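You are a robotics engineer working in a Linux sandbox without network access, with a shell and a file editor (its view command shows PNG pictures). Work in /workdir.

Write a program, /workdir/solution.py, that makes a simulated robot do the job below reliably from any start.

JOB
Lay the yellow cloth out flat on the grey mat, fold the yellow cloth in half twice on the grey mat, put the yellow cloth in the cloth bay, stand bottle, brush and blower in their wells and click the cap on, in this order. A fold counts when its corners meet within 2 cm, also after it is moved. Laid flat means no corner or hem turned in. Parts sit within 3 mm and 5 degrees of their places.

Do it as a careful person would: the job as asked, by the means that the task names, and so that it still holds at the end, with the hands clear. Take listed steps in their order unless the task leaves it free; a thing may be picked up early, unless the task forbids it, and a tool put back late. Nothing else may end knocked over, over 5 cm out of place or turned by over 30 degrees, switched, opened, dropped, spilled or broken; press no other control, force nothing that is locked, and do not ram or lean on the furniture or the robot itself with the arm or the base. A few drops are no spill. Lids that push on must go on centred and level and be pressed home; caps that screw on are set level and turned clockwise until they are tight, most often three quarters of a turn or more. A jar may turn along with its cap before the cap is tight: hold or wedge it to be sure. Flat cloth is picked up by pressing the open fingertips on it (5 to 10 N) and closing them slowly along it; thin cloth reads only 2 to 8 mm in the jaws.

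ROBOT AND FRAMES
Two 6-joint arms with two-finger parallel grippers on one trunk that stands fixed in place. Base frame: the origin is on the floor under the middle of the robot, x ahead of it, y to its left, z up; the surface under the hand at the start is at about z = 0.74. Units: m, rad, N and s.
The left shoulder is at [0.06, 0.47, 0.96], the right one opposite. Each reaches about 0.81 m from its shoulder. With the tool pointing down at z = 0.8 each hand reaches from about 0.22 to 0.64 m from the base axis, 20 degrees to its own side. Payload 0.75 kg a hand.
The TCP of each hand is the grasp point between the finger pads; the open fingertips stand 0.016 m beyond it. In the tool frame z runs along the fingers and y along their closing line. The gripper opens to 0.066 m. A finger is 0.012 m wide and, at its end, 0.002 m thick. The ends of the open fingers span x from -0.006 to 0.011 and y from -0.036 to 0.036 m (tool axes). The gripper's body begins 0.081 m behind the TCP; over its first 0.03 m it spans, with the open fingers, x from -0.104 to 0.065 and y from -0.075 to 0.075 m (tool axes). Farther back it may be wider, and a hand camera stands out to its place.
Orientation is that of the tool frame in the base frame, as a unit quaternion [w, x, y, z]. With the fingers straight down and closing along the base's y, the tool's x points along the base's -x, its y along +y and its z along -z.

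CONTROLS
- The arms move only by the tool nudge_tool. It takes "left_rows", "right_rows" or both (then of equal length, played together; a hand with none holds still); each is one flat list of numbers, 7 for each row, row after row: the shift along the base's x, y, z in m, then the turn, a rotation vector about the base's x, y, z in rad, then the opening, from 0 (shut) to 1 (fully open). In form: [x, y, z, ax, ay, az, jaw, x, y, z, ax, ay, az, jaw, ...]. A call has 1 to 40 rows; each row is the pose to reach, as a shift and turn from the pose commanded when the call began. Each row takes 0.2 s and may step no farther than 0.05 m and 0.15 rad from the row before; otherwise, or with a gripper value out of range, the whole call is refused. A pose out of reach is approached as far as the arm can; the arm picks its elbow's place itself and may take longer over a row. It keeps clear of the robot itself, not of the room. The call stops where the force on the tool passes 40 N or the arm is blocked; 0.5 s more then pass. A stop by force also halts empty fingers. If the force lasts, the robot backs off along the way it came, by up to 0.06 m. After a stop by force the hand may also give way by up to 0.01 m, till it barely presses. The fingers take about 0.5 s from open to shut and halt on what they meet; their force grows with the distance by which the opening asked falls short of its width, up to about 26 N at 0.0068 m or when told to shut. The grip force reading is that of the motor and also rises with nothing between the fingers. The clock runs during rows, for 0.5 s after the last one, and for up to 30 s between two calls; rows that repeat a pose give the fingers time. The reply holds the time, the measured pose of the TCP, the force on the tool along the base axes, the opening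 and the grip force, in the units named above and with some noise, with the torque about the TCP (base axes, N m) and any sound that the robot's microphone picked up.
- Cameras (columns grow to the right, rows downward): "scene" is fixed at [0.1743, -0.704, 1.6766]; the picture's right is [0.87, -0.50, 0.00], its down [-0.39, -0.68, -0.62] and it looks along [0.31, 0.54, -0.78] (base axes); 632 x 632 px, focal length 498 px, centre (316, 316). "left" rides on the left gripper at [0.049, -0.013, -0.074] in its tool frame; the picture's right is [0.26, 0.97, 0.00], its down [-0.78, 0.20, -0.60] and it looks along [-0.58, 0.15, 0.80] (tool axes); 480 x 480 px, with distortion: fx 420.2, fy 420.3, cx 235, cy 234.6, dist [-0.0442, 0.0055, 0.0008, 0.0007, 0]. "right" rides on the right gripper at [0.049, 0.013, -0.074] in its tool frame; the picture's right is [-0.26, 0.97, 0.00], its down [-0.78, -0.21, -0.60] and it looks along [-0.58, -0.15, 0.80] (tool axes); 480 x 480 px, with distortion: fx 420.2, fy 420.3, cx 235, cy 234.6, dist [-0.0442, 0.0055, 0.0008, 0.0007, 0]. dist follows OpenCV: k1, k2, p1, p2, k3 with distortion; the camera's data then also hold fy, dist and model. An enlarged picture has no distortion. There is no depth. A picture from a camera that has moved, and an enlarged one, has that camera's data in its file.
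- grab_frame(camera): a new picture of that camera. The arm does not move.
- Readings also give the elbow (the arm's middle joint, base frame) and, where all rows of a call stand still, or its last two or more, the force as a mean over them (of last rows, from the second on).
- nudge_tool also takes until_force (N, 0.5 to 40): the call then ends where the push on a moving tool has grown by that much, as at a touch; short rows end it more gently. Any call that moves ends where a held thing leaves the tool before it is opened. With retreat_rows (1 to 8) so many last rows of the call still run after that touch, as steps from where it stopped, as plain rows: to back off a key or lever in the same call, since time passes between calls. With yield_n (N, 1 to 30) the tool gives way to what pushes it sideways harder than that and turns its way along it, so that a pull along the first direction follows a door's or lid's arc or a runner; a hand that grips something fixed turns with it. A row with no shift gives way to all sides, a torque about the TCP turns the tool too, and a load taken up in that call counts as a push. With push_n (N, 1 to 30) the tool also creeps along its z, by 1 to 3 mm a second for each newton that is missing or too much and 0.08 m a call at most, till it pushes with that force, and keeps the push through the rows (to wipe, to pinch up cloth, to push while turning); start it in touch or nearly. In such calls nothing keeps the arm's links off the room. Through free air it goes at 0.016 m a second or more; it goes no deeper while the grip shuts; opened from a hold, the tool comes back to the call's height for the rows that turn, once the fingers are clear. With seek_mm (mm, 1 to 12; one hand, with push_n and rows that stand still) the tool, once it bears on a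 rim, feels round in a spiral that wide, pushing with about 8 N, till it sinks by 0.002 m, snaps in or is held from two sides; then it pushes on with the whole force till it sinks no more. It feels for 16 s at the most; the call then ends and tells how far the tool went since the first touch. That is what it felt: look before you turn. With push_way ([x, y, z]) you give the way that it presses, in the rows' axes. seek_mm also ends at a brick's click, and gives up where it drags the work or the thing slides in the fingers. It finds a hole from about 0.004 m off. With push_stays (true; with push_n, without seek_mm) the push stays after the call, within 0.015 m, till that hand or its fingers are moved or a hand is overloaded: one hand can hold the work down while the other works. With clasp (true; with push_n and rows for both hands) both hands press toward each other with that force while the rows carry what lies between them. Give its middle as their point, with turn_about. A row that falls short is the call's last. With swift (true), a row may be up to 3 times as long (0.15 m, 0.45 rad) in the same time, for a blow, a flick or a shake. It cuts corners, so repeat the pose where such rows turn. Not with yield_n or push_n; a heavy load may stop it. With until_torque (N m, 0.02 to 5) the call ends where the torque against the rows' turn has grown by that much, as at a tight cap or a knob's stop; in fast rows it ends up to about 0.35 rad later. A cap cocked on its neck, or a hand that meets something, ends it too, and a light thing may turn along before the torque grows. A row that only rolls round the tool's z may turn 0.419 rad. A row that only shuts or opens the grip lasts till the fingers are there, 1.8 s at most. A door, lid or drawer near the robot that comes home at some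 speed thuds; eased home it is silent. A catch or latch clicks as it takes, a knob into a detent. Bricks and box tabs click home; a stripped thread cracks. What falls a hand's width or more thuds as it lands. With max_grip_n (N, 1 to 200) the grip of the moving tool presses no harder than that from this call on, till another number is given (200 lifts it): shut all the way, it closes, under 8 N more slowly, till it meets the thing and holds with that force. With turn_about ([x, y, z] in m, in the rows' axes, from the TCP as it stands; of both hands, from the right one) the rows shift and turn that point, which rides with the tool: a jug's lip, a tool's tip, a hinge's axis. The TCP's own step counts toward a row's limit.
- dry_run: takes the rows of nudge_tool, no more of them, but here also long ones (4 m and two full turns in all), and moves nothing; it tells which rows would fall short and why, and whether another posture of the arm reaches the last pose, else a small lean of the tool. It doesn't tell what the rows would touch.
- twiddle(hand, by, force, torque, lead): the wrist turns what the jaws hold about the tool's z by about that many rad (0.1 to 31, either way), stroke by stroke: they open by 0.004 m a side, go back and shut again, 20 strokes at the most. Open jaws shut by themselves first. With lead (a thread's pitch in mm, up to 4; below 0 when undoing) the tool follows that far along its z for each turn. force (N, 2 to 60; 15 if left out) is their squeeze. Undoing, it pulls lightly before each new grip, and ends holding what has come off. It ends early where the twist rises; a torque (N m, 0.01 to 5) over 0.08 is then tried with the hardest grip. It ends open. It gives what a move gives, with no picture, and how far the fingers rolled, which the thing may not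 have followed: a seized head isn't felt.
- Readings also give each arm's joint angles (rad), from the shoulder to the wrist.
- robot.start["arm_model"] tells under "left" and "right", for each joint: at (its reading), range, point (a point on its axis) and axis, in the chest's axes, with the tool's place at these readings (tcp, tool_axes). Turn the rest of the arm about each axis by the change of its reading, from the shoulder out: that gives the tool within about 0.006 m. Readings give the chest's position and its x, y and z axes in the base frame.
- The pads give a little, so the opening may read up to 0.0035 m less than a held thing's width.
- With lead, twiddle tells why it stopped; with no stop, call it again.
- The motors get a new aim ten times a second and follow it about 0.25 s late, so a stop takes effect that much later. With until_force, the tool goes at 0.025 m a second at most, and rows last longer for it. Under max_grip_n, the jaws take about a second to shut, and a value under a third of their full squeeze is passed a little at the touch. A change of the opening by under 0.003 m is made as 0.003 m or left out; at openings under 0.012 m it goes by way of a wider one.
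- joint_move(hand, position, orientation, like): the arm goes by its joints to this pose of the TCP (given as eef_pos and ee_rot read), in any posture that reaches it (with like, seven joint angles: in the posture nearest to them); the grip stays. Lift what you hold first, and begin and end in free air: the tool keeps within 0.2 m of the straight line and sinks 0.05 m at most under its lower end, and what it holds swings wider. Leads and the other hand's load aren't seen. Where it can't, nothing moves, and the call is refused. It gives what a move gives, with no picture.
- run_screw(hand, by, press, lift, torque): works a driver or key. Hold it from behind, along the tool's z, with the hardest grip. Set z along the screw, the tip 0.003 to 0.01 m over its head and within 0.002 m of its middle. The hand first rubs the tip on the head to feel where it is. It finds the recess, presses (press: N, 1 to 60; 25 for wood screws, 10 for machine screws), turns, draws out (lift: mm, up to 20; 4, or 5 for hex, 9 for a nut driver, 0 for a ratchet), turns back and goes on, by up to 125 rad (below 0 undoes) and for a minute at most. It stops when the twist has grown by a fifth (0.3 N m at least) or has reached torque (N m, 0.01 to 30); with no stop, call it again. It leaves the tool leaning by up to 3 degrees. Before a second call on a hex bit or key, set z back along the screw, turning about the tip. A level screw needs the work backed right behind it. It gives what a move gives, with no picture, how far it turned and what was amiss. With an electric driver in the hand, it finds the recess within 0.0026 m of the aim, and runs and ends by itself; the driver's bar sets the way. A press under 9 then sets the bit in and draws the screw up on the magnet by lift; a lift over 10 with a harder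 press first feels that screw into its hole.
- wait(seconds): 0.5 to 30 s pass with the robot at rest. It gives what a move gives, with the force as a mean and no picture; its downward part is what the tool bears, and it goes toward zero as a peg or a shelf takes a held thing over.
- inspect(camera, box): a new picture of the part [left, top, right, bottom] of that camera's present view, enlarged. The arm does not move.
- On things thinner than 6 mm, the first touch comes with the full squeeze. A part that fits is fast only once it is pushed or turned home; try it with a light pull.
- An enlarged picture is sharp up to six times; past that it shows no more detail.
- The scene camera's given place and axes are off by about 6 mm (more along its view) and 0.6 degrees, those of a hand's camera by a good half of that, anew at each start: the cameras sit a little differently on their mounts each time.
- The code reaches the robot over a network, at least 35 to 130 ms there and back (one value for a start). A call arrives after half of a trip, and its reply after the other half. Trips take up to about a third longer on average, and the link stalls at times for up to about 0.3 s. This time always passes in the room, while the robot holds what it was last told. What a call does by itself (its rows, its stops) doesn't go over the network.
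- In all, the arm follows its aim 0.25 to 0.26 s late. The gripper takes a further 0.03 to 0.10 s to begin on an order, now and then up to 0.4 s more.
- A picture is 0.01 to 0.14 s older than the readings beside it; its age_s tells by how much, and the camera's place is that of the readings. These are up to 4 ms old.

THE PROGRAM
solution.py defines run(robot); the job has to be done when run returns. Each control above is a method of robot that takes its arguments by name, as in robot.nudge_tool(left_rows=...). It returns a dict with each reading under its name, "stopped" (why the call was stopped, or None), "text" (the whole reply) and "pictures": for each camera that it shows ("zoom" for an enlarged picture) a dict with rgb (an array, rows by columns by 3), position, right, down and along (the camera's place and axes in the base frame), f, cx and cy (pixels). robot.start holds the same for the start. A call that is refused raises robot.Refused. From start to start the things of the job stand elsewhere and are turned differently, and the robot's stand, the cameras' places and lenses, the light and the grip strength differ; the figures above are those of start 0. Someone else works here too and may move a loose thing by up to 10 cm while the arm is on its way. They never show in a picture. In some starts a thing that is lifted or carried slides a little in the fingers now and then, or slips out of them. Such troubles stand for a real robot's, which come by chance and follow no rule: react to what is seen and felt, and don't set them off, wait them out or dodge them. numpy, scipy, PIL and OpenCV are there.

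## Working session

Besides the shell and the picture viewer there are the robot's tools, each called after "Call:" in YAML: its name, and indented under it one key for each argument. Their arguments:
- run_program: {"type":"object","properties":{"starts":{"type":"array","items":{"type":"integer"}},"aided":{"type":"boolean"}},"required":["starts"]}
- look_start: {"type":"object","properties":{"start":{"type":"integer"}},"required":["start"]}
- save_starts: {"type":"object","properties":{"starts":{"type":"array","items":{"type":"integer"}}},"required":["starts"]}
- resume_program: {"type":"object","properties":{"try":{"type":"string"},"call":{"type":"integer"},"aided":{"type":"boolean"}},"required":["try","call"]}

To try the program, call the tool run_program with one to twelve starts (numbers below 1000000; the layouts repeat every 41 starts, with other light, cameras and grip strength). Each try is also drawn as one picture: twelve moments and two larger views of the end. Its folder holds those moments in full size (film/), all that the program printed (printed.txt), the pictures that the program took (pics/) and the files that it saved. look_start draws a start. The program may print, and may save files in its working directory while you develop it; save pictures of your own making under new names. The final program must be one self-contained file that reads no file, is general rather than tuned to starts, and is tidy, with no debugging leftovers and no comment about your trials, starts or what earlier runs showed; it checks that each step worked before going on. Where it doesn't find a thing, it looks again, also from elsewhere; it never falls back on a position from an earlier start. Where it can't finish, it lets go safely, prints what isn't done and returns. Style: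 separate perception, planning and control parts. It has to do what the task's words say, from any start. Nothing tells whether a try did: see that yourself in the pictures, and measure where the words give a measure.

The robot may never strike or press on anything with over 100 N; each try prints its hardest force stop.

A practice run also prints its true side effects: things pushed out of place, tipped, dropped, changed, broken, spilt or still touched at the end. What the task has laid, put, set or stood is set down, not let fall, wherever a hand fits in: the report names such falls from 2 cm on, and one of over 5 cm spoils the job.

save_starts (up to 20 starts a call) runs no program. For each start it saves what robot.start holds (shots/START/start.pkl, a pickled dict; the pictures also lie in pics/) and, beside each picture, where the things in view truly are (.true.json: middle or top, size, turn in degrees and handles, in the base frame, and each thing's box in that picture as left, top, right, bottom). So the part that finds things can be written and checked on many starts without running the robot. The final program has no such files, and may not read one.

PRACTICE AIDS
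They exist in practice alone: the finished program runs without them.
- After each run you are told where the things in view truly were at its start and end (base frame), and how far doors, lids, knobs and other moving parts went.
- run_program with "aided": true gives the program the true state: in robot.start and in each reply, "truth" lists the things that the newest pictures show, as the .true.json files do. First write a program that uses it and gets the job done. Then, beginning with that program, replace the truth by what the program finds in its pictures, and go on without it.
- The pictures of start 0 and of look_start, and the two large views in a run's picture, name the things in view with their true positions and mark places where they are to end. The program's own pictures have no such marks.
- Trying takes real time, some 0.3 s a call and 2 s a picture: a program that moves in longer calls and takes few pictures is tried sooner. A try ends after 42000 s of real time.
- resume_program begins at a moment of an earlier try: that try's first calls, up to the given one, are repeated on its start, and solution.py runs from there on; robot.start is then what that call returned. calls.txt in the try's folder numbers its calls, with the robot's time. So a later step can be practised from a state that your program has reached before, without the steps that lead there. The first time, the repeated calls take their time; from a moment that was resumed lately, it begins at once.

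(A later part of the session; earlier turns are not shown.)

```bash
cd /workdir; cat src/l_plan_cloth.py
```

```text
# ======================================================================================================
# Planning: holding and laying the cloth
# ======================================================================================================
LEANS = np.array([LEVEL] + [size * heading(k * np.pi / 6) for size in np.arange(0.08, 1.15, 0.08) for k in range(12)])


class Hold:
    """Where the fingertips are, the bearing that the hand faces, and the level vector that its fingers lean to."""

    def __init__(self, tip, facing, lean=LEVEL):
        self.tip, self.facing, self.lean = np.asarray(tip, float), facing, lean
        turn = rot_exp(np.cross(lean, UP)) @ tool_turn(facing)
        self.pose = Pose(self.tip - turn @ TIP, turn)

    @staticmethod
    def of(hand, pose):
        level = at_height(pose.r[:, 2], 0)
        lean = unit(level) * np.arctan2(norm(level), -pose.r[2, 2])
        home = bearing(pose.p - SHOULDER[hand])
        facing = bearing(-rot_exp(np.cross(UP, lean)) @ pose.r[:, 0])
        return Hold(pose(TIP), home + wrap(facing - home), lean)

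    def at(self, tip, lean=None):
        return Hold(tip, self.facing, self.lean if lean is None else lean)

    def towards(self, other, t):
        return Hold(*(a + t * (b - a) for a, b in zip((self.tip, self.facing, self.lean), (other.tip, other.facing, other.lean))))


def plan_pinch(room, hand, point, facing, slop=0.0, turn=0.0, joints=None, both_ways=True):
    """A hold with both fingertips level at the point, and its cost; None if there is none.

    The hand faces `facing` or its opposite within `slop`, and must be able to turn by `turn` afterwards."""
    home, options = bearing(point - SHOULDER[hand]), []
    for flip in (0, np.pi) if both_ways else (0,):
        for off in 0.15 * np.arange(-int(slop / 0.15), int(slop / 0.15) + 1):
            roll = wrap(facing + flip + off - home)
            twist = 0.12 * (abs(roll) + abs(roll + turn)) + 2 * max(0, abs(roll) - 2.2, abs(roll + turn) - 2.2)
            options += [(2 * abs(off) + abs(tilt) + twist, home + roll, tilt) for tilt in np.arange(-0.6, 0.85, 0.1)]
    for cost, facing, tilt in sorted(options):
        hold = Hold(point, facing, tilt * heading(facing))
        if all(room.admits(hand, pose, 0.045, 0.008, joints) is not None for pose in (hold.pose, hover_over(hold))):
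            return hold, cost
    return None


def hover_over(hold):
    return hold.pose.shifted(-0.05 * hold.pose.r[:, 2])


def plan_tip_pinch(room, hand, tip, turn=0.0, joints=None):
    """Pinch a tip from its two sides: a ridge that runs out to a corner does not curl it."""
    return plan_pinch(room, hand, tip.point - tip.depth * tip.out, bearing(tip.out), 0.95, turn, joints)


def plan_fold_pinches(room, points, turn, flips=(0, np.pi)):
    """Holds at two points that close across the line between them, leaned apart as far as the arms need."""
    inward = {hand: SIDE[hand] * unit(points["left"] - points["right"]) for hand in HANDS}
    options = {hand: [] for hand in HANDS}
    for hand, point in points.items():
        home = bearing(point - SHOULDER[hand])
        for roll in (wrap(bearing(inward[hand]) + flip - home) for flip in flips):
            twist = 0.12 * (abs(roll) + abs(roll + turn)) + 2 * max(0, abs(roll) - 2.4, abs(roll + turn) - 2.2)
            for lean in np.arange(-0.2, 0.95, 0.1):
                hold = Hold(point, home + roll, lean * inward[hand])
                ends = [room.admits(hand, pose, 0.04, 0.008) for pose in (hold.pose, hover_over(hold))]
                if all(q is not None for q in ends):
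                    options[hand].append((twist + (2 if hand == "left" else 1) * (abs(lean) + lean ** 2), hold, ends[0]))
    for left, right in sorted(product(*options.values()), key=lambda pair: pair[0][0] + pair[1][0]):
        if room.arms_apart({"left": left[2], "right": right[2]}) >= ARM_GAP + 0.015:
            return {"left": left[1], "right": right[1]}
    raise Failed("the cloth is out of reach")


def clear_hold(room, hand, hold, last=LEVEL, joints=None):
    """The hold, leaned no more than reach and clearance need; with the added lean and the joint readings."""
    for extra in LEANS[np.argsort(norm(LEANS) + 0.5 * norm(LEANS - last))]:
        leaned = hold.at(hold.tip, hold.lean + extra)
        q = room.admits(hand, leaned.pose, 0.022, 0.008, joints)
        if q is not None:
            return leaned, extra, q
    raise Failed(f"the {hand} hand cannot hold the cloth there")


def blend(first, last, t):
    """Holds on the way between two stages; two hands swing round their middle."""
    holds = {hand: first[hand].towards(hold, t) for hand, hold in last.items()}
    if len(holds) == 1:
        return holds
    a, b, now = (at_height(stage["left"].tip - stage["right"].tip, 0) for stage in (first, last, holds))
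    line = heading(bearing(a) + t * wrap(bearing(b) - bearing(a))) * ((1 - t) * norm(a) + t * norm(b))
    return {hand: hold.at(hold.tip - SIDE[hand] * (line - now) / 2) for hand, hold in holds.items()}


def plan_carry(room, joints, stages):
    """Poses that take the hands from their joint readings through stages of holds."""
    last = {hand: Hold.of(hand, room.calibration.arm[hand].tool(joints[hand])) for hand in stages[0]}
    poses, extras = {hand: [] for hand in last}, {hand: LEVEL for hand in last}
    for stage in stages:
        steps = 1 + int(max(max(norm(hold.tip - last[hand].tip) / 0.04, abs(hold.facing - last[hand].facing) / 0.25)
                            for hand, hold in stage.items()))
        for t in np.arange(1, steps + 1) / steps:
            holds = blend(last, stage, t)
            middle = np.mean([hold.tip for hold in holds.values()], 0)
            for apart in np.arange(0, 0.9, 0.12):
                found = {hand: clear_hold(room, hand, hold.at(hold.tip, hold.lean + apart * unit(at_height(middle - hold.tip, 0))),
                                          extras[hand], joints if len(holds) == 1 else None) for hand, hold in holds.items()}
                if len(holds) == 1 or room.arms_apart({hand: found[hand][2] for hand in HANDS}) >= ARM_GAP:
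                    break
            for hand, (hold, extras[hand], _) in found.items():
                poses[hand].append(hold.pose)
        last = stage
    return poses


def lay_stages(ends, way, length, travel, trail, fullness=1.6):
    """Stages that lay cloth, hanging `length` below the fingertips, along `way` and keep it taut meanwhile.

    Towards the end the fingers lean back at the cloth by `trail`."""
    angles = np.linspace(0, np.pi / 2, 9)
    curve = [(0.0, 1 + 0.03 / length)] + [(0.06 + 0.94 * np.sin(a) ** (2 / fullness), abs(np.cos(a)) ** (2 / fullness)) for a in angles]
    return [{hand: end.at(end.tip - travel * (1 - along) * way + high * length * UP, end.lean - trail * max(0, 1 - high) * way)
             for hand, end in ends.items()} for along, high in curve]


def can_hold(room, holds):
    try:
        return all(clear_hold(room, hand, hold) for hand, hold in holds.items())
    except Failed:
        return False


def edge_turn(tips):
    """The turn that brings the edge between the hands' tips across the robot."""
    return wrap(np.pi / 2 - bearing(tips["left"].point - tips["right"].point))


def freshness(tip, worn, turned=False):
    """Corners that were just held are pleated, or folded if the cloth was turned over, and better left to hang."""
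    return 1.0 if all(norm(tip.point - point) > 0.06 for point in worn) else 0.3 if turned else 0.75 if tip.square else 0.45


def edge_candidates(outline, worn, turned):
    """Pairs of tips, each with how likely they end one edge of the cloth and are good to hold."""
    pairs = []
    for a, b in permutations(outline.tips, 2):
        edge, span = outline.between(a, b), norm(b.point - a.point)
        if (0.23 if outline.area < 0.45 * CLOTH_SIDE ** 2 else 0.17) < span < 0.345 and len(edge) * outline.CELL < 1.5 * span:
            bulge = np.abs((edge - a.point) @ np.cross(unit(b.point - a.point), UP)).max()
            ends = np.prod([tip.score * (1 + 0.3 * tip.square) * freshness(tip, worn, turned) for tip in (a, b)])
            pairs.append((ends * np.clip((span - 0.05) / 0.24, 0, 1) * np.exp(-(bulge / 0.055) ** 2), a, b))
    return [pair for pair in pairs if pair[0] > 0.07]


def second_corner(room, outline, held, joints, hung):
    """The tip for the left hand, while the right holds cloth that trails from it; or None.

    The end of a hem is preferred. Once the cloth has hung, its farthest point is a corner for certain."""
    held, options = at_height(held, TABLE), []
    farthest = outline.tip_near(outline.points[norm(outline.points - held).argmax()])
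    for tip in outline.tips + [farthest]:
        apart = norm(tip.point - held)
        plan = apart > 0.13 and plan_tip_pinch(room, "left", tip, 0.0, joints)
        if plan:
            worth = np.sqrt(tip.score) * np.exp(-(max(0, apart - 0.27) / 0.06) ** 2) * np.interp((tip.point - held)[0], [0.04, 0.12], [1, 0.35])
            options.append(((max(worth, 0.55) if hung and tip is farthest else worth) * np.exp(-0.3 * plan[1]), tip))
    return max((option for option in options if option[0] > 0.03), key=lambda option: option[0], default=(0, None))[1]


def apex_candidates(outline, ends):
    """With two opposite corners lying at `ends`: each of them with the point that lies farthest off their line."""
    offsets = (outline.points - ends[0]) @ np.cross(unit(ends[1] - ends[0]), UP)
    ends = [outline.tip_near(end) for end in ends]
    apexes = [outline.tip_near(outline.points[k]) for k in (offsets.argmin(), offsets.argmax()) if abs(offsets[k]) > 0.06]
    return [(abs(offsets[apex.index]) * (0.5 + apex.score) * (0.5 + end.score), apex, end)
            for apex in apexes for end in ends if 0.15 < norm(apex.point - end.point) < 0.345]


def choose_pair(room, candidates):
    """The best of the pairs of tips that the hands can take, by hand; or None."""
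    best = (0.0, None)
    for quality, a, b in sorted(candidates, key=lambda pair: -pair[0]):
        for tips in ({"left": a, "right": b}, {"left": b, "right": a}):
            turn = edge_turn(tips)
            if abs(turn) < 2.0 and quality > best[0]:
                plans = [plan_tip_pinch(room, hand, tip, turn) for hand, tip in tips.items()]
                if None not in plans and room.arms_apart({hand: room.calibration.arm[hand].joints(plan[0].pose)
                                                          for hand, plan in zip(tips, plans)}) > ARM_GAP:
                    value = quality * np.exp(-0.12 * (abs(turn) + plans[0][1] + plans[1][1]))
                    best = max(best, (value, tips), key=lambda option: option[0])
    return best[1]


def side_candidates(outline, square, worn, turned):
    """The ends of each side of a cloth that lies about square, with how good they are to hold."""
    tips = [outline.tip_near(outline.points[norm(outline.points - corner).argmin()]) for corner in square.corners]
    worth = [np.exp(-norm(tip.point - corner) / 0.035) * freshness(tip, worn, turned) for tip, corner in zip(tips, square.corners)]
    return [(worth[k - 1] * worth[k], tips[k - 1], tips[k]) for k in range(4)]


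def plan_stroke(room, hand, start, end, leaning=LEVEL):
    """Holds for the shut fingertips at both ends of a stroke, leaned about as asked; or None."""
    home = bearing(start - SHOULDER[hand])
    facing = home + wrap(bearing(end - start) + np.pi / 2 - home, np.pi)
    for lean in leaning + LEANS[norm(LEANS + leaning) < 0.9]:
        first, last = Hold(start, facing, lean), Hold(end, facing, lean)
        if all(room.admits(hand, pose, 0.0, 0.005) is not None for hold in (last, first) for pose in (hold.pose, hover_over(hold))):
            return first, last
    return None


def plan_pin(room, hand, point, leaning):
    """A hold for the shut fingertips to keep the cloth down with."""
    stroke = plan_stroke(room, hand, point, point + 1e-4 * LEFTWARD, leaning)
    if stroke is None:
        raise Failed("the cloth is out of reach")
    return stroke[0]


def stroke_start(outline, square, corner):
    """Where a fingertip has a firm hold on the cloth beside a corner."""
    return outline.points[norm(outline.points - square.corners[corner]).argmin()] - 0.028 * square.outward(16 * corner)


def plan_drag(room, outline, square, middle):
    """Strokes beside the two leading corners that draw the cloth ahead or back, until it lies squared up at `middle`."""
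    mat, way, strokes = room.calibration.mat, np.sign((middle - square.pose.p)[0]), {}
    for hand, corner in zip(HANDS, (2, 1) if way > 0 else (3, 0)):
        start = stroke_start(outline, square, corner)
        end = middle + mat.r @ ([way * CLOTH_SIDE / 2, -SIDE[hand] * (CLOTH_SIDE / 2 + 0.001), 0] + square.pose.r.T @ (start - square.corners[corner]))
        options = (plan_stroke(room, hand, start - inset * AHEAD, end - inset * AHEAD) for inset in way * np.arange(0, 0.06, 0.006))
        strokes[hand] = next((stroke for stroke in options if stroke), None)
    if None in strokes.values():
        raise Failed("the cloth's corners are out of reach")
    return strokes


def plan_unskew(room, outline, square, skew):
    """Strokes that draw two opposite corners apart, so far as to take this much skew out of the cloth."""
    length, strokes = CLOTH_SIDE * abs(skew) / np.sqrt(8), {}
    for hand, corner in zip(HANDS, (3, 1) if skew > 0 else (2, 0)):
        start, out = stroke_start(outline, square, corner), square.outward(16 * corner)
        options = (plan_stroke(room, hand, start - inset * AHEAD, start + length * out - inset * AHEAD) for inset in np.arange(0, 0.08, 0.008))
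        strokes[hand] = next((stroke for stroke in options if stroke), None)
    if None in strokes.values():
        raise Failed("the cloth's corners are out of reach")
    return strokes


class Clamp:
    """A hand that comes from the side, for a grip on the cloth's two faces.

    The fingers lean by `lean` to the bearing `azimuth`; with `roll` at a quarter turn, one is over the other."""

    def __init__(self, tip, azimuth, lean, roll):
        self.tip, self.azimuth, self.lean, self.roll = tip, azimuth, lean, roll
        self.pose = Hold(tip, azimuth + roll, lean * heading(azimuth)).pose

    @staticmethod
    def of(hand, pose):
        hold = Hold.of(hand, pose)
        return Clamp(hold.tip, bearing(hold.lean), norm(hold.lean), wrap(hold.facing - bearing(hold.lean)))


class Scoop:
    """The way of a clamp's lower fingertip in under an edge, near the end of a strip that runs along `way`."""

    def __init__(self, edge, inward, way, opening, depth, lean=0.8, slant=0.15):
        self.edge, self.inward, self.way, self.opening, self.depth = edge, inward, way, opening, depth
        self.lean, self.along = lean, np.cos(slant) * inward - np.sin(slant) * way

    def pose(self, depth, height):
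        """With the lower fingertip so far inside the edge, and so high over the table."""
        upper = np.cos(self.lean) * self.along + np.sin(self.lean) * UP
        tip = at_height(self.edge + depth * self.inward, TABLE + height) + (self.opening / 2 + 0.002) * upper
        return Clamp(tip, bearing(self.along), self.lean, np.sign(np.cross(self.inward, self.way)[2]) * np.pi / 2).pose

    @property
    def hover(self):
        return self.pose(-0.025, 0.035)


def plan_scoop(room, hand, *place):
    """The scoop with the first lean and slant that the arm can make."""
    for slant, lean in product((0.15, 0.0, 0.3, -0.15, -0.3), (0.8, 0.7)):
        scoop = Scoop(*place, lean, slant)
        if all(room.admits(hand, pose, scoop.opening, 0.0) is not None
               for pose in (scoop.pose(-0.016, 0.003), scoop.pose(scoop.depth, 0.003), scoop.hover)):
            return scoop
    raise Failed("the cloth's edge is out of reach")


def plan_lean_over(room, hand, tip, scoop):
    """The pose of a clamp like that of a scoop, with its fingertips at a point; leaned as far as the arm can."""
    for lean, slant in product((0.8, 0.7, 0.6), (0.15, 0.0, 0.3, -0.15, -0.3)):
        pose = Clamp(tip, bearing(np.cos(slant) * scoop.inward - np.sin(slant) * scoop.way), lean,
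                     np.sign(np.cross(scoop.inward, scoop.way)[2]) * np.pi / 2).pose
        if room.admits(hand, pose, 0.004, 0.0) is not None:
            return pose
    raise Failed("the cloth's edge is out of reach")


def flip_poses(first, last, count=16):
    """Poses on a high arc from one clamp to another, rolling over on the way."""
    poses = []
    for t in np.arange(1, count + 1) / count:
        cosine, sine = np.cos(np.pi * t), abs(np.sin(np.pi * t))
        along, high = 0.5 - 0.5 * np.sign(cosine) * abs(cosine) ** 1.54, sine ** 1.54
        rolled = 0.5 + 0.5 * np.sign(2 * t - 1) * abs(2 * t - 1) ** 1.3
        poses.append(Clamp(first.tip + along * (last.tip - first.tip) + (0.5 * high * norm(last.tip - first.tip) + 0.006 * sine) * UP,
                           first.azimuth + along * wrap(last.azimuth - first.azimuth),
                           first.lean + t * (last.lean - first.lean) + 0.3 * high, first.roll + rolled * (last.roll - first.roll)).pose)
    return poses


def plan_flip(room, hand, q, tip, scoop):
    """Poses that take a clamp from the joint readings q to `tip` and turn it over, as fully as the arm can; or None."""
    arm = room.calibration.arm[hand]
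    first = Clamp.of(hand, arm.tool(q))
    options = product(np.arange(-0.1, 0.75, 0.1), (0.75, 0.85, 0.95, 1.05), np.arange(0, 0.75, 0.1))
    for slant, lean, short in sorted(options, key=lambda how: abs(how[0] - 0.15) + 0.5 * abs(how[1] - 0.85) + 0.8 * how[2]):
        last = Clamp(tip, bearing(np.cos(slant) * scoop.inward + np.sin(slant) * scoop.way), lean,
                     first.roll + np.sign(first.roll) * (np.pi - short))
        end = arm.joints(last.pose)
        if end is None or abs(end[5]) > 2.85 or arm.joints(last.pose.shifted(0.015 * unit(at_height(tip - SHOULDER[hand], 0)))) is None:
            continue
        if room.clearance(hand, end, 0.02) > 0.003:
            poses = flip_poses(first, last)
            path = straight_path(arm, q, poses)
            if path is not None and min(room.clearance(hand, step, 0.003) for step in path[::2]) > 0:
                return poses
    return None


def plan_edge_pinch(room, hand, edge, inward, opening):
    """A hold with one fingertip on the table before a thick edge, and the other on top of the cloth."""
    home = bearing(edge - SHOULDER[hand])
    facing = home + wrap(bearing(inward) + np.pi / 2 - home, np.pi)
    for tilt in sorted(np.arange(-0.5, 0.7, 0.1), key=abs):
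        hold = Hold(edge + (opening / 2 - 0.008) * inward + 0.003 * UP, facing, (0.02 + 0.006 / opening) * inward + tilt * heading(facing))
        if all(room.admits(hand, pose, opening, 0.005) is not None for pose in (hold.pose.shifted(0.03 * inward), hover_over(hold), hold.pose)):
            return hold
    raise Failed("the cloth's edge is out of reach")


def room_ahead(room, ys, gap):
    """How far ahead cloth may come at these places across the robot, with a gap to the leaflet."""
    normal, foot = room.leaflet.r[:, 0], room.leaflet.p
    return min(foot[0] - (gap + (y - foot[1]) * normal[1]) / normal[0] for y in ys)


def cloth_place(room, way):
    """The farthest (way 1) or nearest (-1) place for the flat cloth's middle: on the mat, and where both hands reach."""
    mat = room.calibration.mat
    y = mat.p[1] + np.clip(0.35 * (-0.055 - mat.p[1]), -0.03, 0.03)
    reached = SHOULDER["left"][0] + np.sqrt(0.69 ** 2 - (SHOULDER["left"][1] - y - CLOTH_SIDE / 2 + 0.02) ** 2) + 0.03
    far = min(mat.p[0] + 0.03, max(mat.p[0] - 0.022, reached - CLOTH_SIDE / 2),
              room_ahead(room, y + CLOTH_SIDE / 2 * np.array([1, -1]), 0.018) - CLOTH_SIDE / 2)
    near = mat.p[0] - 0.034
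    return np.array([max(far, near) if way > 0 else near, y, TABLE])


def lay_places(room, way):
    """Where the middle between the hands may end a lay along `way`, with the length of their way there; the best first."""
    mat = room.calibration.mat
    if way[0] < 0:
        y, x = cloth_place(room, -1)[1], max(mat.p[0] - 0.185, 0.258)
        return [(np.array([x, y, 0]), min(0.34, room_ahead(room, (y - 0.15, y + 0.15), 0.01) - x))]
    y = np.clip(-0.04, mat.p[1] - 0.03, mat.p[1] + 0.045)
    return [(np.array([x, y, 0]), x - 0.262) for x in min(0.605, room_ahead(room, (y - 0.15, y + 0.15), 0.04)) - np.arange(0, 0.08, 0.015)]


def draw_goal(room, square, way, length):
    """Where to draw the cloth to; for a draw of this length back towards the robot it may leave the mat."""
    goal = cloth_place(room, way)
    if way < 0:
        goal[0] = max(min(goal[0], square.pose.p[0] - length), goal[0] - 0.028, 0.392)
    return goal


def strip_place(room):
    """Where the middle of the first fold is to lie, for the strip to be on the mat and both its ends in reach."""
    mat = room.calibration.mat
    y = min(-0.125, mat.p[1] + 0.048)
    x = min(0.44, room_ahead(room, (y, y + CLOTH_SIDE / 2), 0.035) - CLOTH_SIDE / 2)
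    return np.array([max(x, mat.p[0] - 0.04, 0.405), y, TABLE])
```

```bash
cd /workdir; cat dev/jobs.py; cat dev/t_reach.py; cat queue/all.py; ls queue
```

```text
def setup(parts=False):
    global w
    robot.rig=rig
    if parts: watch_parts(d)
    w=d.work=ClothWork(rig); watch_cloth(d)
    w.trail=.45; w.narrow=.024; w.gather=.01; w.beyond=.001; w.wider=-.006; w.high=.014; w.inset=.029; w.depth=.013; w.taut=.01; w.along=0.; w.low=.035
    def after(q,r,a): d.p('   true corners',[tuple(r3(np.array(corner_truth(q,p)))) for p in (0,16,32,48)],'long',long_sign(q))
    d.wrap(Square,'faults',after)
def begin(parts=False):
    global pw
    dev_start(d,rig,False); setup(parts)
    pw=PartWork(rig,d.views); os.environ.get('MOCK') or pw.clear_the_way(); d.p('cleared')
def resume(run,parts=False):
    global pw
    dev_resume(d,rig,run); setup(parts); pw=PartWork(rig,[]); w.middle=at_height(d.cloth()[0].mean(0),TABLE)
def pairs(sh):
    """far and near corner pairs of a strip, lower one first"""
    if hasattr(d,'P1'): return d.P1
    K=d.cloth()[0]; order=np.argsort(K@sh.ahead); return [p[np.argsort(K[p,2])] for p in (order[2:],order[:2])]
def f1(o):
    d.stage='f1'; C0=d.cloth()[0]
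    def shorten(c):
        d.zoom(c+.07*LEFTWARD,.2); K=d.cloth()[0]; ClothWork.shorten_top(w,c); d.zoom(c+.07*LEFTWARD,.2); K2=d.cloth()[0]; o=np.argsort(K[:,0]); P=[p[np.argsort(C0[p,0])] for p in (o[2:],o[:2])]; d.P1=P
        d.P('shorten',w.narrow,w.gather,'before',*[r3(K[p[1]]-K[p[0]]) for p in P],'moved bottom/top',*[r3((K2-K)[p,1]) for p in P])
    w.shorten_top=shorten; w.fold_first(Sheet(o)); o=w.outline(distance=.38); sh=Sheet(o); K=d.cloth()[0]; R=np.array([sh.ahead,sh.across,UP]).T
    d.P('f1 trail',w.trail,'top-bottom far/near',*[r3((K[p[1]]-K[p[0]])@R) for p in pairs(sh)],'sheet',r3(sh.sides),r3(sh.ragged),r3(sh.blunt),d.n); return o,max(norm(K[p[0]]-K[p[1]]) for p in pairs(sh))
def f2(o,verbose=False):
    d.stage='f2'; sh=Sheet(o); far,near=pairs(sh); K0=d.cloth()[0]; R=np.array([sh.ahead,sh.across,UP]).T; say=d.P if verbose else d.p
    def show(what):
        K=d.cloth()[0]; m=K[far].mean(0)*[1,1,0]+[0,0,TABLE]; say(what,'far',r3((K[far]-m)@R),'near',r3((K[near]-m)@R),'near-tip',r3((K[near]-rig.tip('left'))@R),[rig.opening[h] for h in HANDS])
    def creep(*a):
        r=ClothWork.creep(w,*a); rig.look('right'); d.zoom(sh.corners[2],.12); show('late'); moved=at_height((d.cloth()[0]-K0)[far].mean(0),0)+w.v['back']*sh.ahead
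        d.events.append(dict(kind='late',n=d.n,corners=sh.corners,moved=moved,C=d.cloth()[0],far=far)); say('far end moved',r3(moved@R),'seen',r3(r)); return r
    def let_out(*a):
        [rig.look(h) for h in HANDS]; d.zoom(rig.tip('left')-.06*AHEAD-.06*LEFTWARD,.17); show('down'); ClothWork.let_out(w,*a); rig.look('left'); show('out')
    def clamp_corner(strip):
        r=ClothWork.clamp_corner(w,strip); rig.look('left'); K=d.cloth()[0]; say('clamped: near-seen',r3((K[near]-r[1])@R),'moved',r3((K-K0)[near]@R),'near-tip',r3((K[near]-rig.tip('left'))@R),rig.opening['left']); return r
    def pull(*a):
        show('left out'); ClothWork.pull(w,*a); rig.look('left'); show('pulled')
    w.pull=pull; w.creep=creep; w.let_out=let_out; w.clamp_corner=clamp_corner
    w.fold_second(o); o=w.outline(distance=.3); K=d.cloth()[0]; sh=Sheet(o); d.zoom(o.centre,.13); d.far,d.near=far,near
    d.P('f2',{a:r3(b) for a,b in w.v.items()},'max',max(misses(K)),'near-far',r3((K[near].mean(0)-K[far].mean(0))@R),'sheet',r3(sh.sides),r3(sh.ragged),r3(sh.blunt),d.n); return o,max(misses(K))/1000
def st(o):
    d.stage='st'; pw.find_case(); K0=d.cloth()[0]; z=np.r_[d.far,d.near]
    def clamp(sq):
        ClothWork.clamp_square(w,sq); rig.look('right'); K=d.cloth()[0]; d.P('clamped square',rig.opening['right'],'moved',r3((K-K0)[z]))
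    w.clamp_square=clamp; w.stow(Sheet(o)); o=w.outline(['right'],.3,BAY_FLOOR+.004); K=d.cloth()[0]; z=np.argsort(K0[:,2]); z=np.r_[d.far,d.near] if hasattr(d,'far') else z
    d.P('st max',max(misses(K)),'change',r3((K-K[z[0]]-K0+K0[z[0]])[z[1:]]),r3(rig.room.case.inv()(K).mean(0)),'outline',r3(rig.room.case.inv()(o.points)[:,:2].min(0)),r3(rig.room.case.inv()(o.points)[:,:2].max(0)),d.n); rig.room.bay_filled=True; return o
def guarded(f,*a):
    try: return f(*a)
    except Failed as e:
        d.P('FAILED',d.stage,e,[x.name for x in traceback.extract_tb(sys.exc_info()[2])[1:] if 'devrun' not in x.filename][-4:])
        try: w.put_down()
        except Failed as e2: d.P('put down failed',e2); w.release(.6)
def corner_truth(q,place):
    C=d.cloth()[0]; c=C[norm(C-q.rim[place]).argmin()]; return c[2]-TABLE,norm((c-q.rim[place])[:2])
def long_sign(q):
    C=d.cloth()[0]; return 1 if norm(q.corners-C[0]).argmin()%2==0 else -1
def flat(limit):
    d.stage='spread'; t=d.clock; o=w.spread(limit); d.P('FLAT after %d'%(d.clock-t),d.cloth()[1],*true_shape(d.cloth()[0]),d.n); return o
def parts(limit=9999):
    d.stage='parts'
    for n in PROFILES:
        if d.clock>limit: break
        try: pw.seat(n)
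        except Failed as e: d.P('PART FAILED',n,e); break
import sys,time,traceback; sys.path.insert(0,'/workdir/dev')
from mock import *
BAYS=[(.473,-.47),(.423,-.42),(.423,-.52),(.473,-.52),(.473,-.42),(.473,-.37)]
LEAF=[(.26,0,0),(.17,.01,6),(.2,.11,-19),(.185,-.1,15)]
def setup(bay,leaf):
    m=Mock(0); rig=m.rig=Rig(m); cal=rig.calibration=Calibration([bay[0]+.012,bay[1]+.35,0],[*bay,0]); room=rig.room=Room(cal); room.pushed_case=cal.case
    room.leaflet,room.leaflet_half=cal.mat@Pose([leaf[0],leaf[1],0],rot_z(np.radians(leaf[2]))),LEAFLET_HALF+.02
    w=ClothWork(rig); w.trail=.8; w.narrow=.024; w.gather=.01; w.beyond=.001; w.wider=-.006; w.high=.014; w.inset=.029; w.depth=.013; w.taut=.01; w.along=0.; w.low=.035
    return m,rig,room,w
def rect(c,a,b,yaw=0): return c+np.array([[-a,-b,0],[a,-b,0],[a,b,0],[-a,b,0]])/2@rot_z(yaw).T
def attempt(name,f,m,w):
    t,c=m.t,time.process_time()
    try: f(); r='%s %.0f/%.1f'%(name,m.t-t,time.process_time()-c)
    except Failed as e:
        r='**%s: %s @%s**'%(name,e,[x.name for x in traceback.extract_tb(sys.exc_info()[2])[-3:]]); w.held={}; m.held={}; m.q={h:resting_joints(w.room,h) for h in HANDS}; w.rig.read(m.reply())
    return r
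if __name__=='__main__':
  for bay in [BAYS[int(k)] for k in sys.argv[1]]:
    for leaf in [LEAF[int(k)] for k in sys.argv[2]]:
        m,rig,room,w=setup(bay,leaf); out=[]; S=CLOTH_SIDE
        def put(P): m.poly=P; w.middle=P.mean(0); return w.outline()
        o=put(rect(cloth_place(room,-1)-.02*AHEAD,S,S,.05)); q=Square(o)
        w.turned=False; out.append(attempt('flip',lambda:w.spread_once(o,q),m,w)); out.append(np.round(w.worn[0][:2],3))
        o=put(rect(w.middle+.01*AHEAD,S,S,.02)); q=Square(o); out.append(attempt('lay',lambda:w.spread_once(o,q),m,w))
        o=put(rect(cloth_place(room,-1)-.02*AHEAD,S,S,.05)); q=Square(o); q.lack[::16]=.03
        out.append(attempt('draw+',lambda:w.draw(o,q,draw_goal(room,q,1,.04)),m,w))
        o=put(rect(cloth_place(room,1),S,S)); q=Square(o); q.lack[::16]=.03
        miss=''
        for sk in (.03,-.03): q.skew=sk; out.append(attempt('un',lambda:w.unskew(o,q,2*sk),m,w))
        rl=w.release; w.release=lambda *a:(out.append([np.round(h.lean[:2],2) for h in w.holds().values()]),rl(*a)); out.append(attempt('f1',lambda:w.fold_first(Sheet(o)),m,w)); w.release=rl
        o=put(rect(strip_place(room)+.07*LEFTWARD,S,STRIP_WIDTH)); out.append(attempt('f2',lambda:w.fold_second(o),m,w))
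        o=put(rect(strip_place(room)+.07*LEFTWARD+.078*AHEAD,.155,STRIP_WIDTH)); out.append(attempt('st',lambda:w.stow(Sheet(o)),m,w))
        print(bay,leaf,np.round([cloth_place(room,-1)[0],cloth_place(room,1)[0],strip_place(room)[0]],3),*out,flush=True)
S=[0,2,4,5,7,8,10,11,12,13,14,16]; k=S.index(seed) if seed in S else 1
begin(440,True)
w.roll=[0,.004,.007][k%3]
while True:
    d.stage='spread'; t=d.clock
    try: o=spread2(); d.P('FLAT after %d'%(d.clock-t),d.cloth()[1],*true_shape(d.cloth()[0]))
    except TimeUp: o=w.last; d.P('timeup',d.cloth()[1],*true_shape(d.cloth()[0]))
    if o.area<.9*CLOTH_SIDE**2: break
    r=guarded(f1,o)
    if r and r[1]<.04:
        r=guarded(f2,r[0],False)
        if r and r[1]<.045 and guarded(st,r[0]): parts()
        break
    if d.clock>d.limit-120: break
    w.worn=[w.middle]; w.turned=False
3_a.py.taken
all.py
```

```bash
cd /workdir; sed -n 262,292p src/n_cloth.py; cat src/m_control.py
```

```text
                break
        self.lay(ends, way, 0.275 if self.turned else 0.285, travel, 0.3 * (way[0] < 0), 1.25, 0.15)
        self.worn = [end.tip + 0.01 * unit(way - SIDE[hand] * LEFTWARD) for hand, end in ends.items()]
        self.release(0.5)
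        self.middle = at_height(end - 0.14 * way, TABLE)

    def stroke(self, strokes):
        """Press the shut fingertips down and slide them along."""
        rig = self.rig
        firsts, shut = {hand: first for hand, (first, _) in strokes.items()}, {hand: 0.0 for hand in strokes}
        self.approach(firsts, shut)
        self.touch(firsts, shut, 5.0)
        for _ in range(3):
            rig.glide({hand: [last.at(at_height(last.tip, rig.tip(hand)[2])).pose] for hand, (_, last) in strokes.items()},
                      0.05, push_n=5.0, push_way=[0, 0, -1])
            if all(norm((rig.tip(hand) - last.tip)[:2]) < 0.002 for hand, (_, last) in strokes.items()):
                break
        rig.glide({hand: [rig.tool(hand).shifted(0.015 * UP), hover_over(last)] for hand, (_, last) in strokes.items()}, 0.1)

    def draw(self, outline, square, middle):
        """Draw the cloth over the mat. That pulls out its pleats, and unrolls what is turned under at its trailing end."""
        self.stroke(plan_drag(self.room, outline, square, middle))
        self.worn, self.middle = [point + middle - square.pose.p for point in self.worn], middle

    def unskew(self, outline, square, skew):
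        self.stroke(plan_unskew(self.room, outline, square, skew))

    def on_mat(self, points):
        return np.abs(self.calibration.mat.inv()(points)[:, :2]).max() < MAT_HALF + 0.002

    def spread(self, deadline):
# ======================================================================================================
# Control: moving the arms and taking pictures
# ======================================================================================================
class Rig:
    """The robot. It follows paths of joint readings, with each joint's aim led by its sag and friction."""
    ROW_TIME, ROW_SHIFT, ROW_TURN, CALL_ROWS = 0.2, 0.048, 0.145, 40

    def __init__(self, robot):
        self.robot = robot
        self.calibration = self.room = None
        self.slack = {hand: np.zeros(6) for hand in HANDS}  # where each aim lies within its joint's friction, -1 to 1
        self.load = {hand: None for hand in HANDS}
        self.sounds = []
        self.read(robot.start)
        self.jaw = {hand: float(np.clip(self.opening[hand] / JAW_SPAN, 0, 1)) for hand in HANDS}

    def read(self, reply):
        self.reply, self.clock = reply, reply["clock"]
        self.listen(reply)
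        self.joints = {hand: np.array(reply[hand + "_joint angles"])[[0, 1, 3, 4, 5, 6]]
                       * [SIDE[hand], 1, 1, SIDE[hand], 1, SIDE[hand]] for hand in HANDS}
        self.opening = {hand: reply[hand + "_opening"] for hand in HANDS}
        self.force = {hand: np.array(reply.get(hand + "_mean force", reply[hand + "_wrist_force"])) for hand in HANDS}

    def listen(self, reply):
        if reply.get("heard"):
            self.sounds.append(str(reply["heard"]))

    def arm(self, hand):
        return self.calibration.arm[hand] if self.calibration else ArmModel(hand, np.zeros(18))

    def tool(self, hand):
        return self.arm(hand).tool(self.joints[hand])

    def tip(self, hand):
        return self.tool(hand)(TIP)

    def view(self, camera, picture):
        view = View(camera, picture, self.joints, self.opening)
        if self.calibration:
            view.pose = self.calibration.camera_pose(view)
        return view

    def look(self, camera, box=None):
        if box is None:
            reply = self.robot.grab_frame(camera=camera)
        else:
            reply = self.robot.inspect(camera=camera, box=[int(round(edge)) for edge in box])
        self.listen(reply)
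        return self.view(camera, next(iter(reply["pictures"].values())))

    def wait(self, seconds):
        self.read(self.robot.wait(seconds=seconds))

    def aim(self, hand, q):
        sag, friction = servo_lead(hand, q)
        return q + sag + 0.9 * friction * self.slack[hand]

    def timed(self, paths, speed):
        """The paths at one point a row, eased in and out."""
        costs = []
        for hand, path in paths.items():
            poses = [forward(hand, q) for q in path]
            gaps = np.array([a.gap(b) for a, b in zip(poses, poses[1:])])
            costs += [gaps[:, 0] / speed, gaps[:, 1] / min(0.65, 8 * speed), np.abs(np.diff(path, axis=0)).max(1) / 0.9]
        clock = np.r_[0, np.cumsum(np.max(costs, 0) / self.ROW_TIME + 1e-6)]
        ramp = 2.5 if speed > 0.06 else 1.0
        for count in range(1, 2000):
            pace = np.minimum(1, np.minimum(np.arange(count) + 1, count - np.arange(count)) / ramp)
            if pace.sum() >= clock[-1]:
                break
        places = np.interp(np.cumsum(pace) / pace.sum() * clock[-1], clock, np.arange(len(clock)))
        return {hand: resample(path, places) for hand, path in paths.items()}

    def play(self, tracks, jaws=None, **options):
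        """Send the hands through joint readings, one a row. `jaws`: an opening for each row, by hand."""
        count = len(next(iter(tracks.values())))
        aims = {}
        for hand, track in tracks.items():
            last = self.joints[hand]
            aims[hand] = [np.r_[self.aim(hand, last), self.jaw[hand]]]
            for q, jaw in zip(track, (jaws or {}).get(hand, [self.jaw[hand]] * count)):
                self.slack[hand] = np.clip(self.slack[hand] + (q - last) / 0.0012, -1, 1)
                aims[hand].append(np.r_[self.aim(hand, q), jaw])
                last = q
        places = [0.0]
        for k in range(count):
            gaps = np.array([forward(hand, rows[k]).gap(forward(hand, rows[k + 1])) for hand, rows in aims.items()])
            pieces = int((gaps / [self.ROW_SHIFT, self.ROW_TURN]).max()) + 1
            places += list(k + np.arange(1, pieces + 1) / pieces)
        aims = {hand: resample(rows, places) for hand, rows in aims.items()}
        for first in range(0, len(places) - 1, self.CALL_ROWS):
            rows = {}
            for hand, part in aims.items():
                origin = forward(hand, part[first])
                rows[hand] = [(pose.p - origin.p, rot_log(pose.r @ origin.r.T), row[6])
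                              for row in part[first + 1:first + 1 + self.CALL_ROWS] for pose in [forward(hand, row)]]
            if self.send(rows, **options):
                break
        return self.reply["stopped"]

    def send(self, rows, **options):
        """One call with rows of (shift, turn, opening) by hand. Gives why it was stopped, or None."""
        flat = {hand + "_rows": [float(v) for shift, turn, jaw in part for v in (*shift, *turn, np.clip(jaw, 0, 1))]
                for hand, part in rows.items()}
        self.read(self.robot.nudge_tool(**flat, **options))
        for hand, part in rows.items():
            self.jaw[hand] = float(part[-1][2])
        return self.reply["stopped"]

    def follow(self, paths, speed=0.2, hold=0, jaws=None, **options):
        """Follow paths together; `jaws` are openings taken up on the way."""
        tracks = {hand: np.vstack([track] + [track[-1]] * hold) for hand, track in self.timed(stretch_paths(paths), speed).items()}
        rows = {hand: [jaw] * len(tracks[hand]) for hand, jaw in (jaws or {}).items()}
        return self.play(tracks, rows, **options)

    def glide(self, poses, speed=0.15, **options):
        """Move along straight lines. `poses`: for each hand a list of the same length."""
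        last, counts = {hand: self.tool(hand) for hand in poses}, []
        for stage in zip(*poses.values()):
            counts.append(max(steps_between(last[hand], pose) for hand, pose in zip(poses, stage)))
            last = dict(zip(poses, stage))
        paths = {hand: straight_path(self.arm(hand), self.joints[hand], way, counts) for hand, way in poses.items()}
        if any(path is None for path in paths.values()):
            raise Failed("a pose is out of reach")
        return self.follow(paths, speed, **options)

    def shift(self, shifts, speed, jaws=None):
        """Shift each hand by the first of its shifts that it can reach; failing that, as far as the arm gets."""
        poses = {hand: next(([pose] for by in options for pose in [self.tool(hand).shifted(by)]
                             if straight_path(self.arm(hand), self.joints[hand], [pose]) is not None), None)
                 for hand, options in shifts.items()}
        try:
            if None not in poses.values():
                return self.glide(poses, speed, jaws=jaws)
        except Failed:
            pass
        return self.send({hand: [(t * options[0], LEVEL, (jaws or self.jaw)[hand]) for t in np.linspace(0.2, 1, 5)]
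                          for hand, options in shifts.items()})

    def withdraw(self, hands, by=0.055):
        """Draw the hands back along their fingers, and towards their shoulders if reach demands it."""
        self.shift({hand: [by * (share * unit(at_height(SHOULDER[hand] - tool.p, 0)) - tool.r[:, 2]) for share in np.arange(0, 1.6, 0.2)]
                    for hand in hands for tool in [self.tool(hand)]}, 0.08)

    def route(self, goals):
        """Stages of paths to the goals: both hands at once if they pass each other, else one after the other."""
        choices = [tee(free_paths(self.room, hand, self.joints[hand], goal, self.opening[hand], self.load[hand]), 1)[0]
                   for hand, goal in goals.items()]
        least = min(0.02, self.room.arms_apart(self.joints) - 0.003, self.room.arms_apart({**self.joints, **goals}) - 0.003)
        for count in (1, None):
            for paths in product(*(islice(copy(choice), count) for choice in choices)):
                paths = dict(zip(goals, paths))
                for groups in ([list(goals)], [[hand] for hand in goals], [[hand] for hand in reversed(goals)]):
                    joints, stages, gap = dict(self.joints), [], np.inf
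                    for group in groups:
                        stages.append(stretch_paths({hand: paths[hand] for hand in group}))
                        for step in zip(*stages[-1].values()):
                            joints.update(zip(group, step))
                            gap = min(gap, self.room.arms_apart(joints))
                    if gap >= least:
                        return stages
        return None

    def travel(self, goals, speed=0.22, jaws=None, **options):
        """Go to joint readings by a free way, if need be by way of the resting poses."""
        if not goals:
            return
        stages = self.route(goals)
        for hand in goals:
            detour = None if stages else self.route({hand: resting_joints(self.room, hand)})
            if detour:
                self.follow(detour[0], speed)
                stages = self.route(goals)
        if not stages:
            raise Failed("the arms have no free way")
        for stage in stages:
            if self.follow(stage, speed, jaws={hand: jaw for hand, jaw in (jaws or {}).items() if hand in stage}, **options):
                raise Failed("an arm was stopped on its way: " + self.reply["stopped"])

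    def settle(self, poses, within=0.001, tries=4):
        """Correct the hands' poses in free air until they are there."""
        for _ in range(tries):
            goals = {hand: self.arm(hand).joints(pose, self.joints[hand]) for hand, pose in poses.items()
                     if np.dot(self.tool(hand).gap(pose), [1, 0.06]) > within}
            goals = {hand: np.array([q, q]) for hand, q in goals.items() if q is not None}
            if not goals:
                break
            self.play(goals)

    def grip(self, jaws, rows=1, **options):
        """Bring the jaws to these openings, evenly over so many rows, with the arms still."""
        return self.send({hand: [(np.zeros(3), np.zeros(3), value) for value in np.linspace(self.jaw[hand], jaw, rows + 1)[1:]]
                          for hand, jaw in jaws.items()}, **options)

    def sight(self, targets, distance, **how):
        """Pictures of a target from each named hand."""
        goals = {}
        for hand, target in targets.items():
            others = {**self.joints, **goals} if goals or len(targets) == 1 else None
            goal = plan_view(self.room, hand, target, distance, others, load=self.load[hand], **how)
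            if goal is not None:
                goals[hand] = goal
        return self.look_from(goals)

    def look_from(self, goals):
        """Take the hands to these joint readings, and a picture from each."""
        self.travel(goals, hold=1, jaws={hand: 1.0 for hand in goals if self.load[hand] is None})
        return [self.learn(hand) for hand in goals]

    def learn(self, hand):
        """A picture from a hand. As long as the case is untouched, it also improves the calibration."""
        view = self.look(hand)
        if self.room.pushed_case is None:
            self.calibration.add(view)
        return view

    def rest(self, *hands):
        self.travel({hand: resting_joints(self.room, hand) for hand in hands})
```

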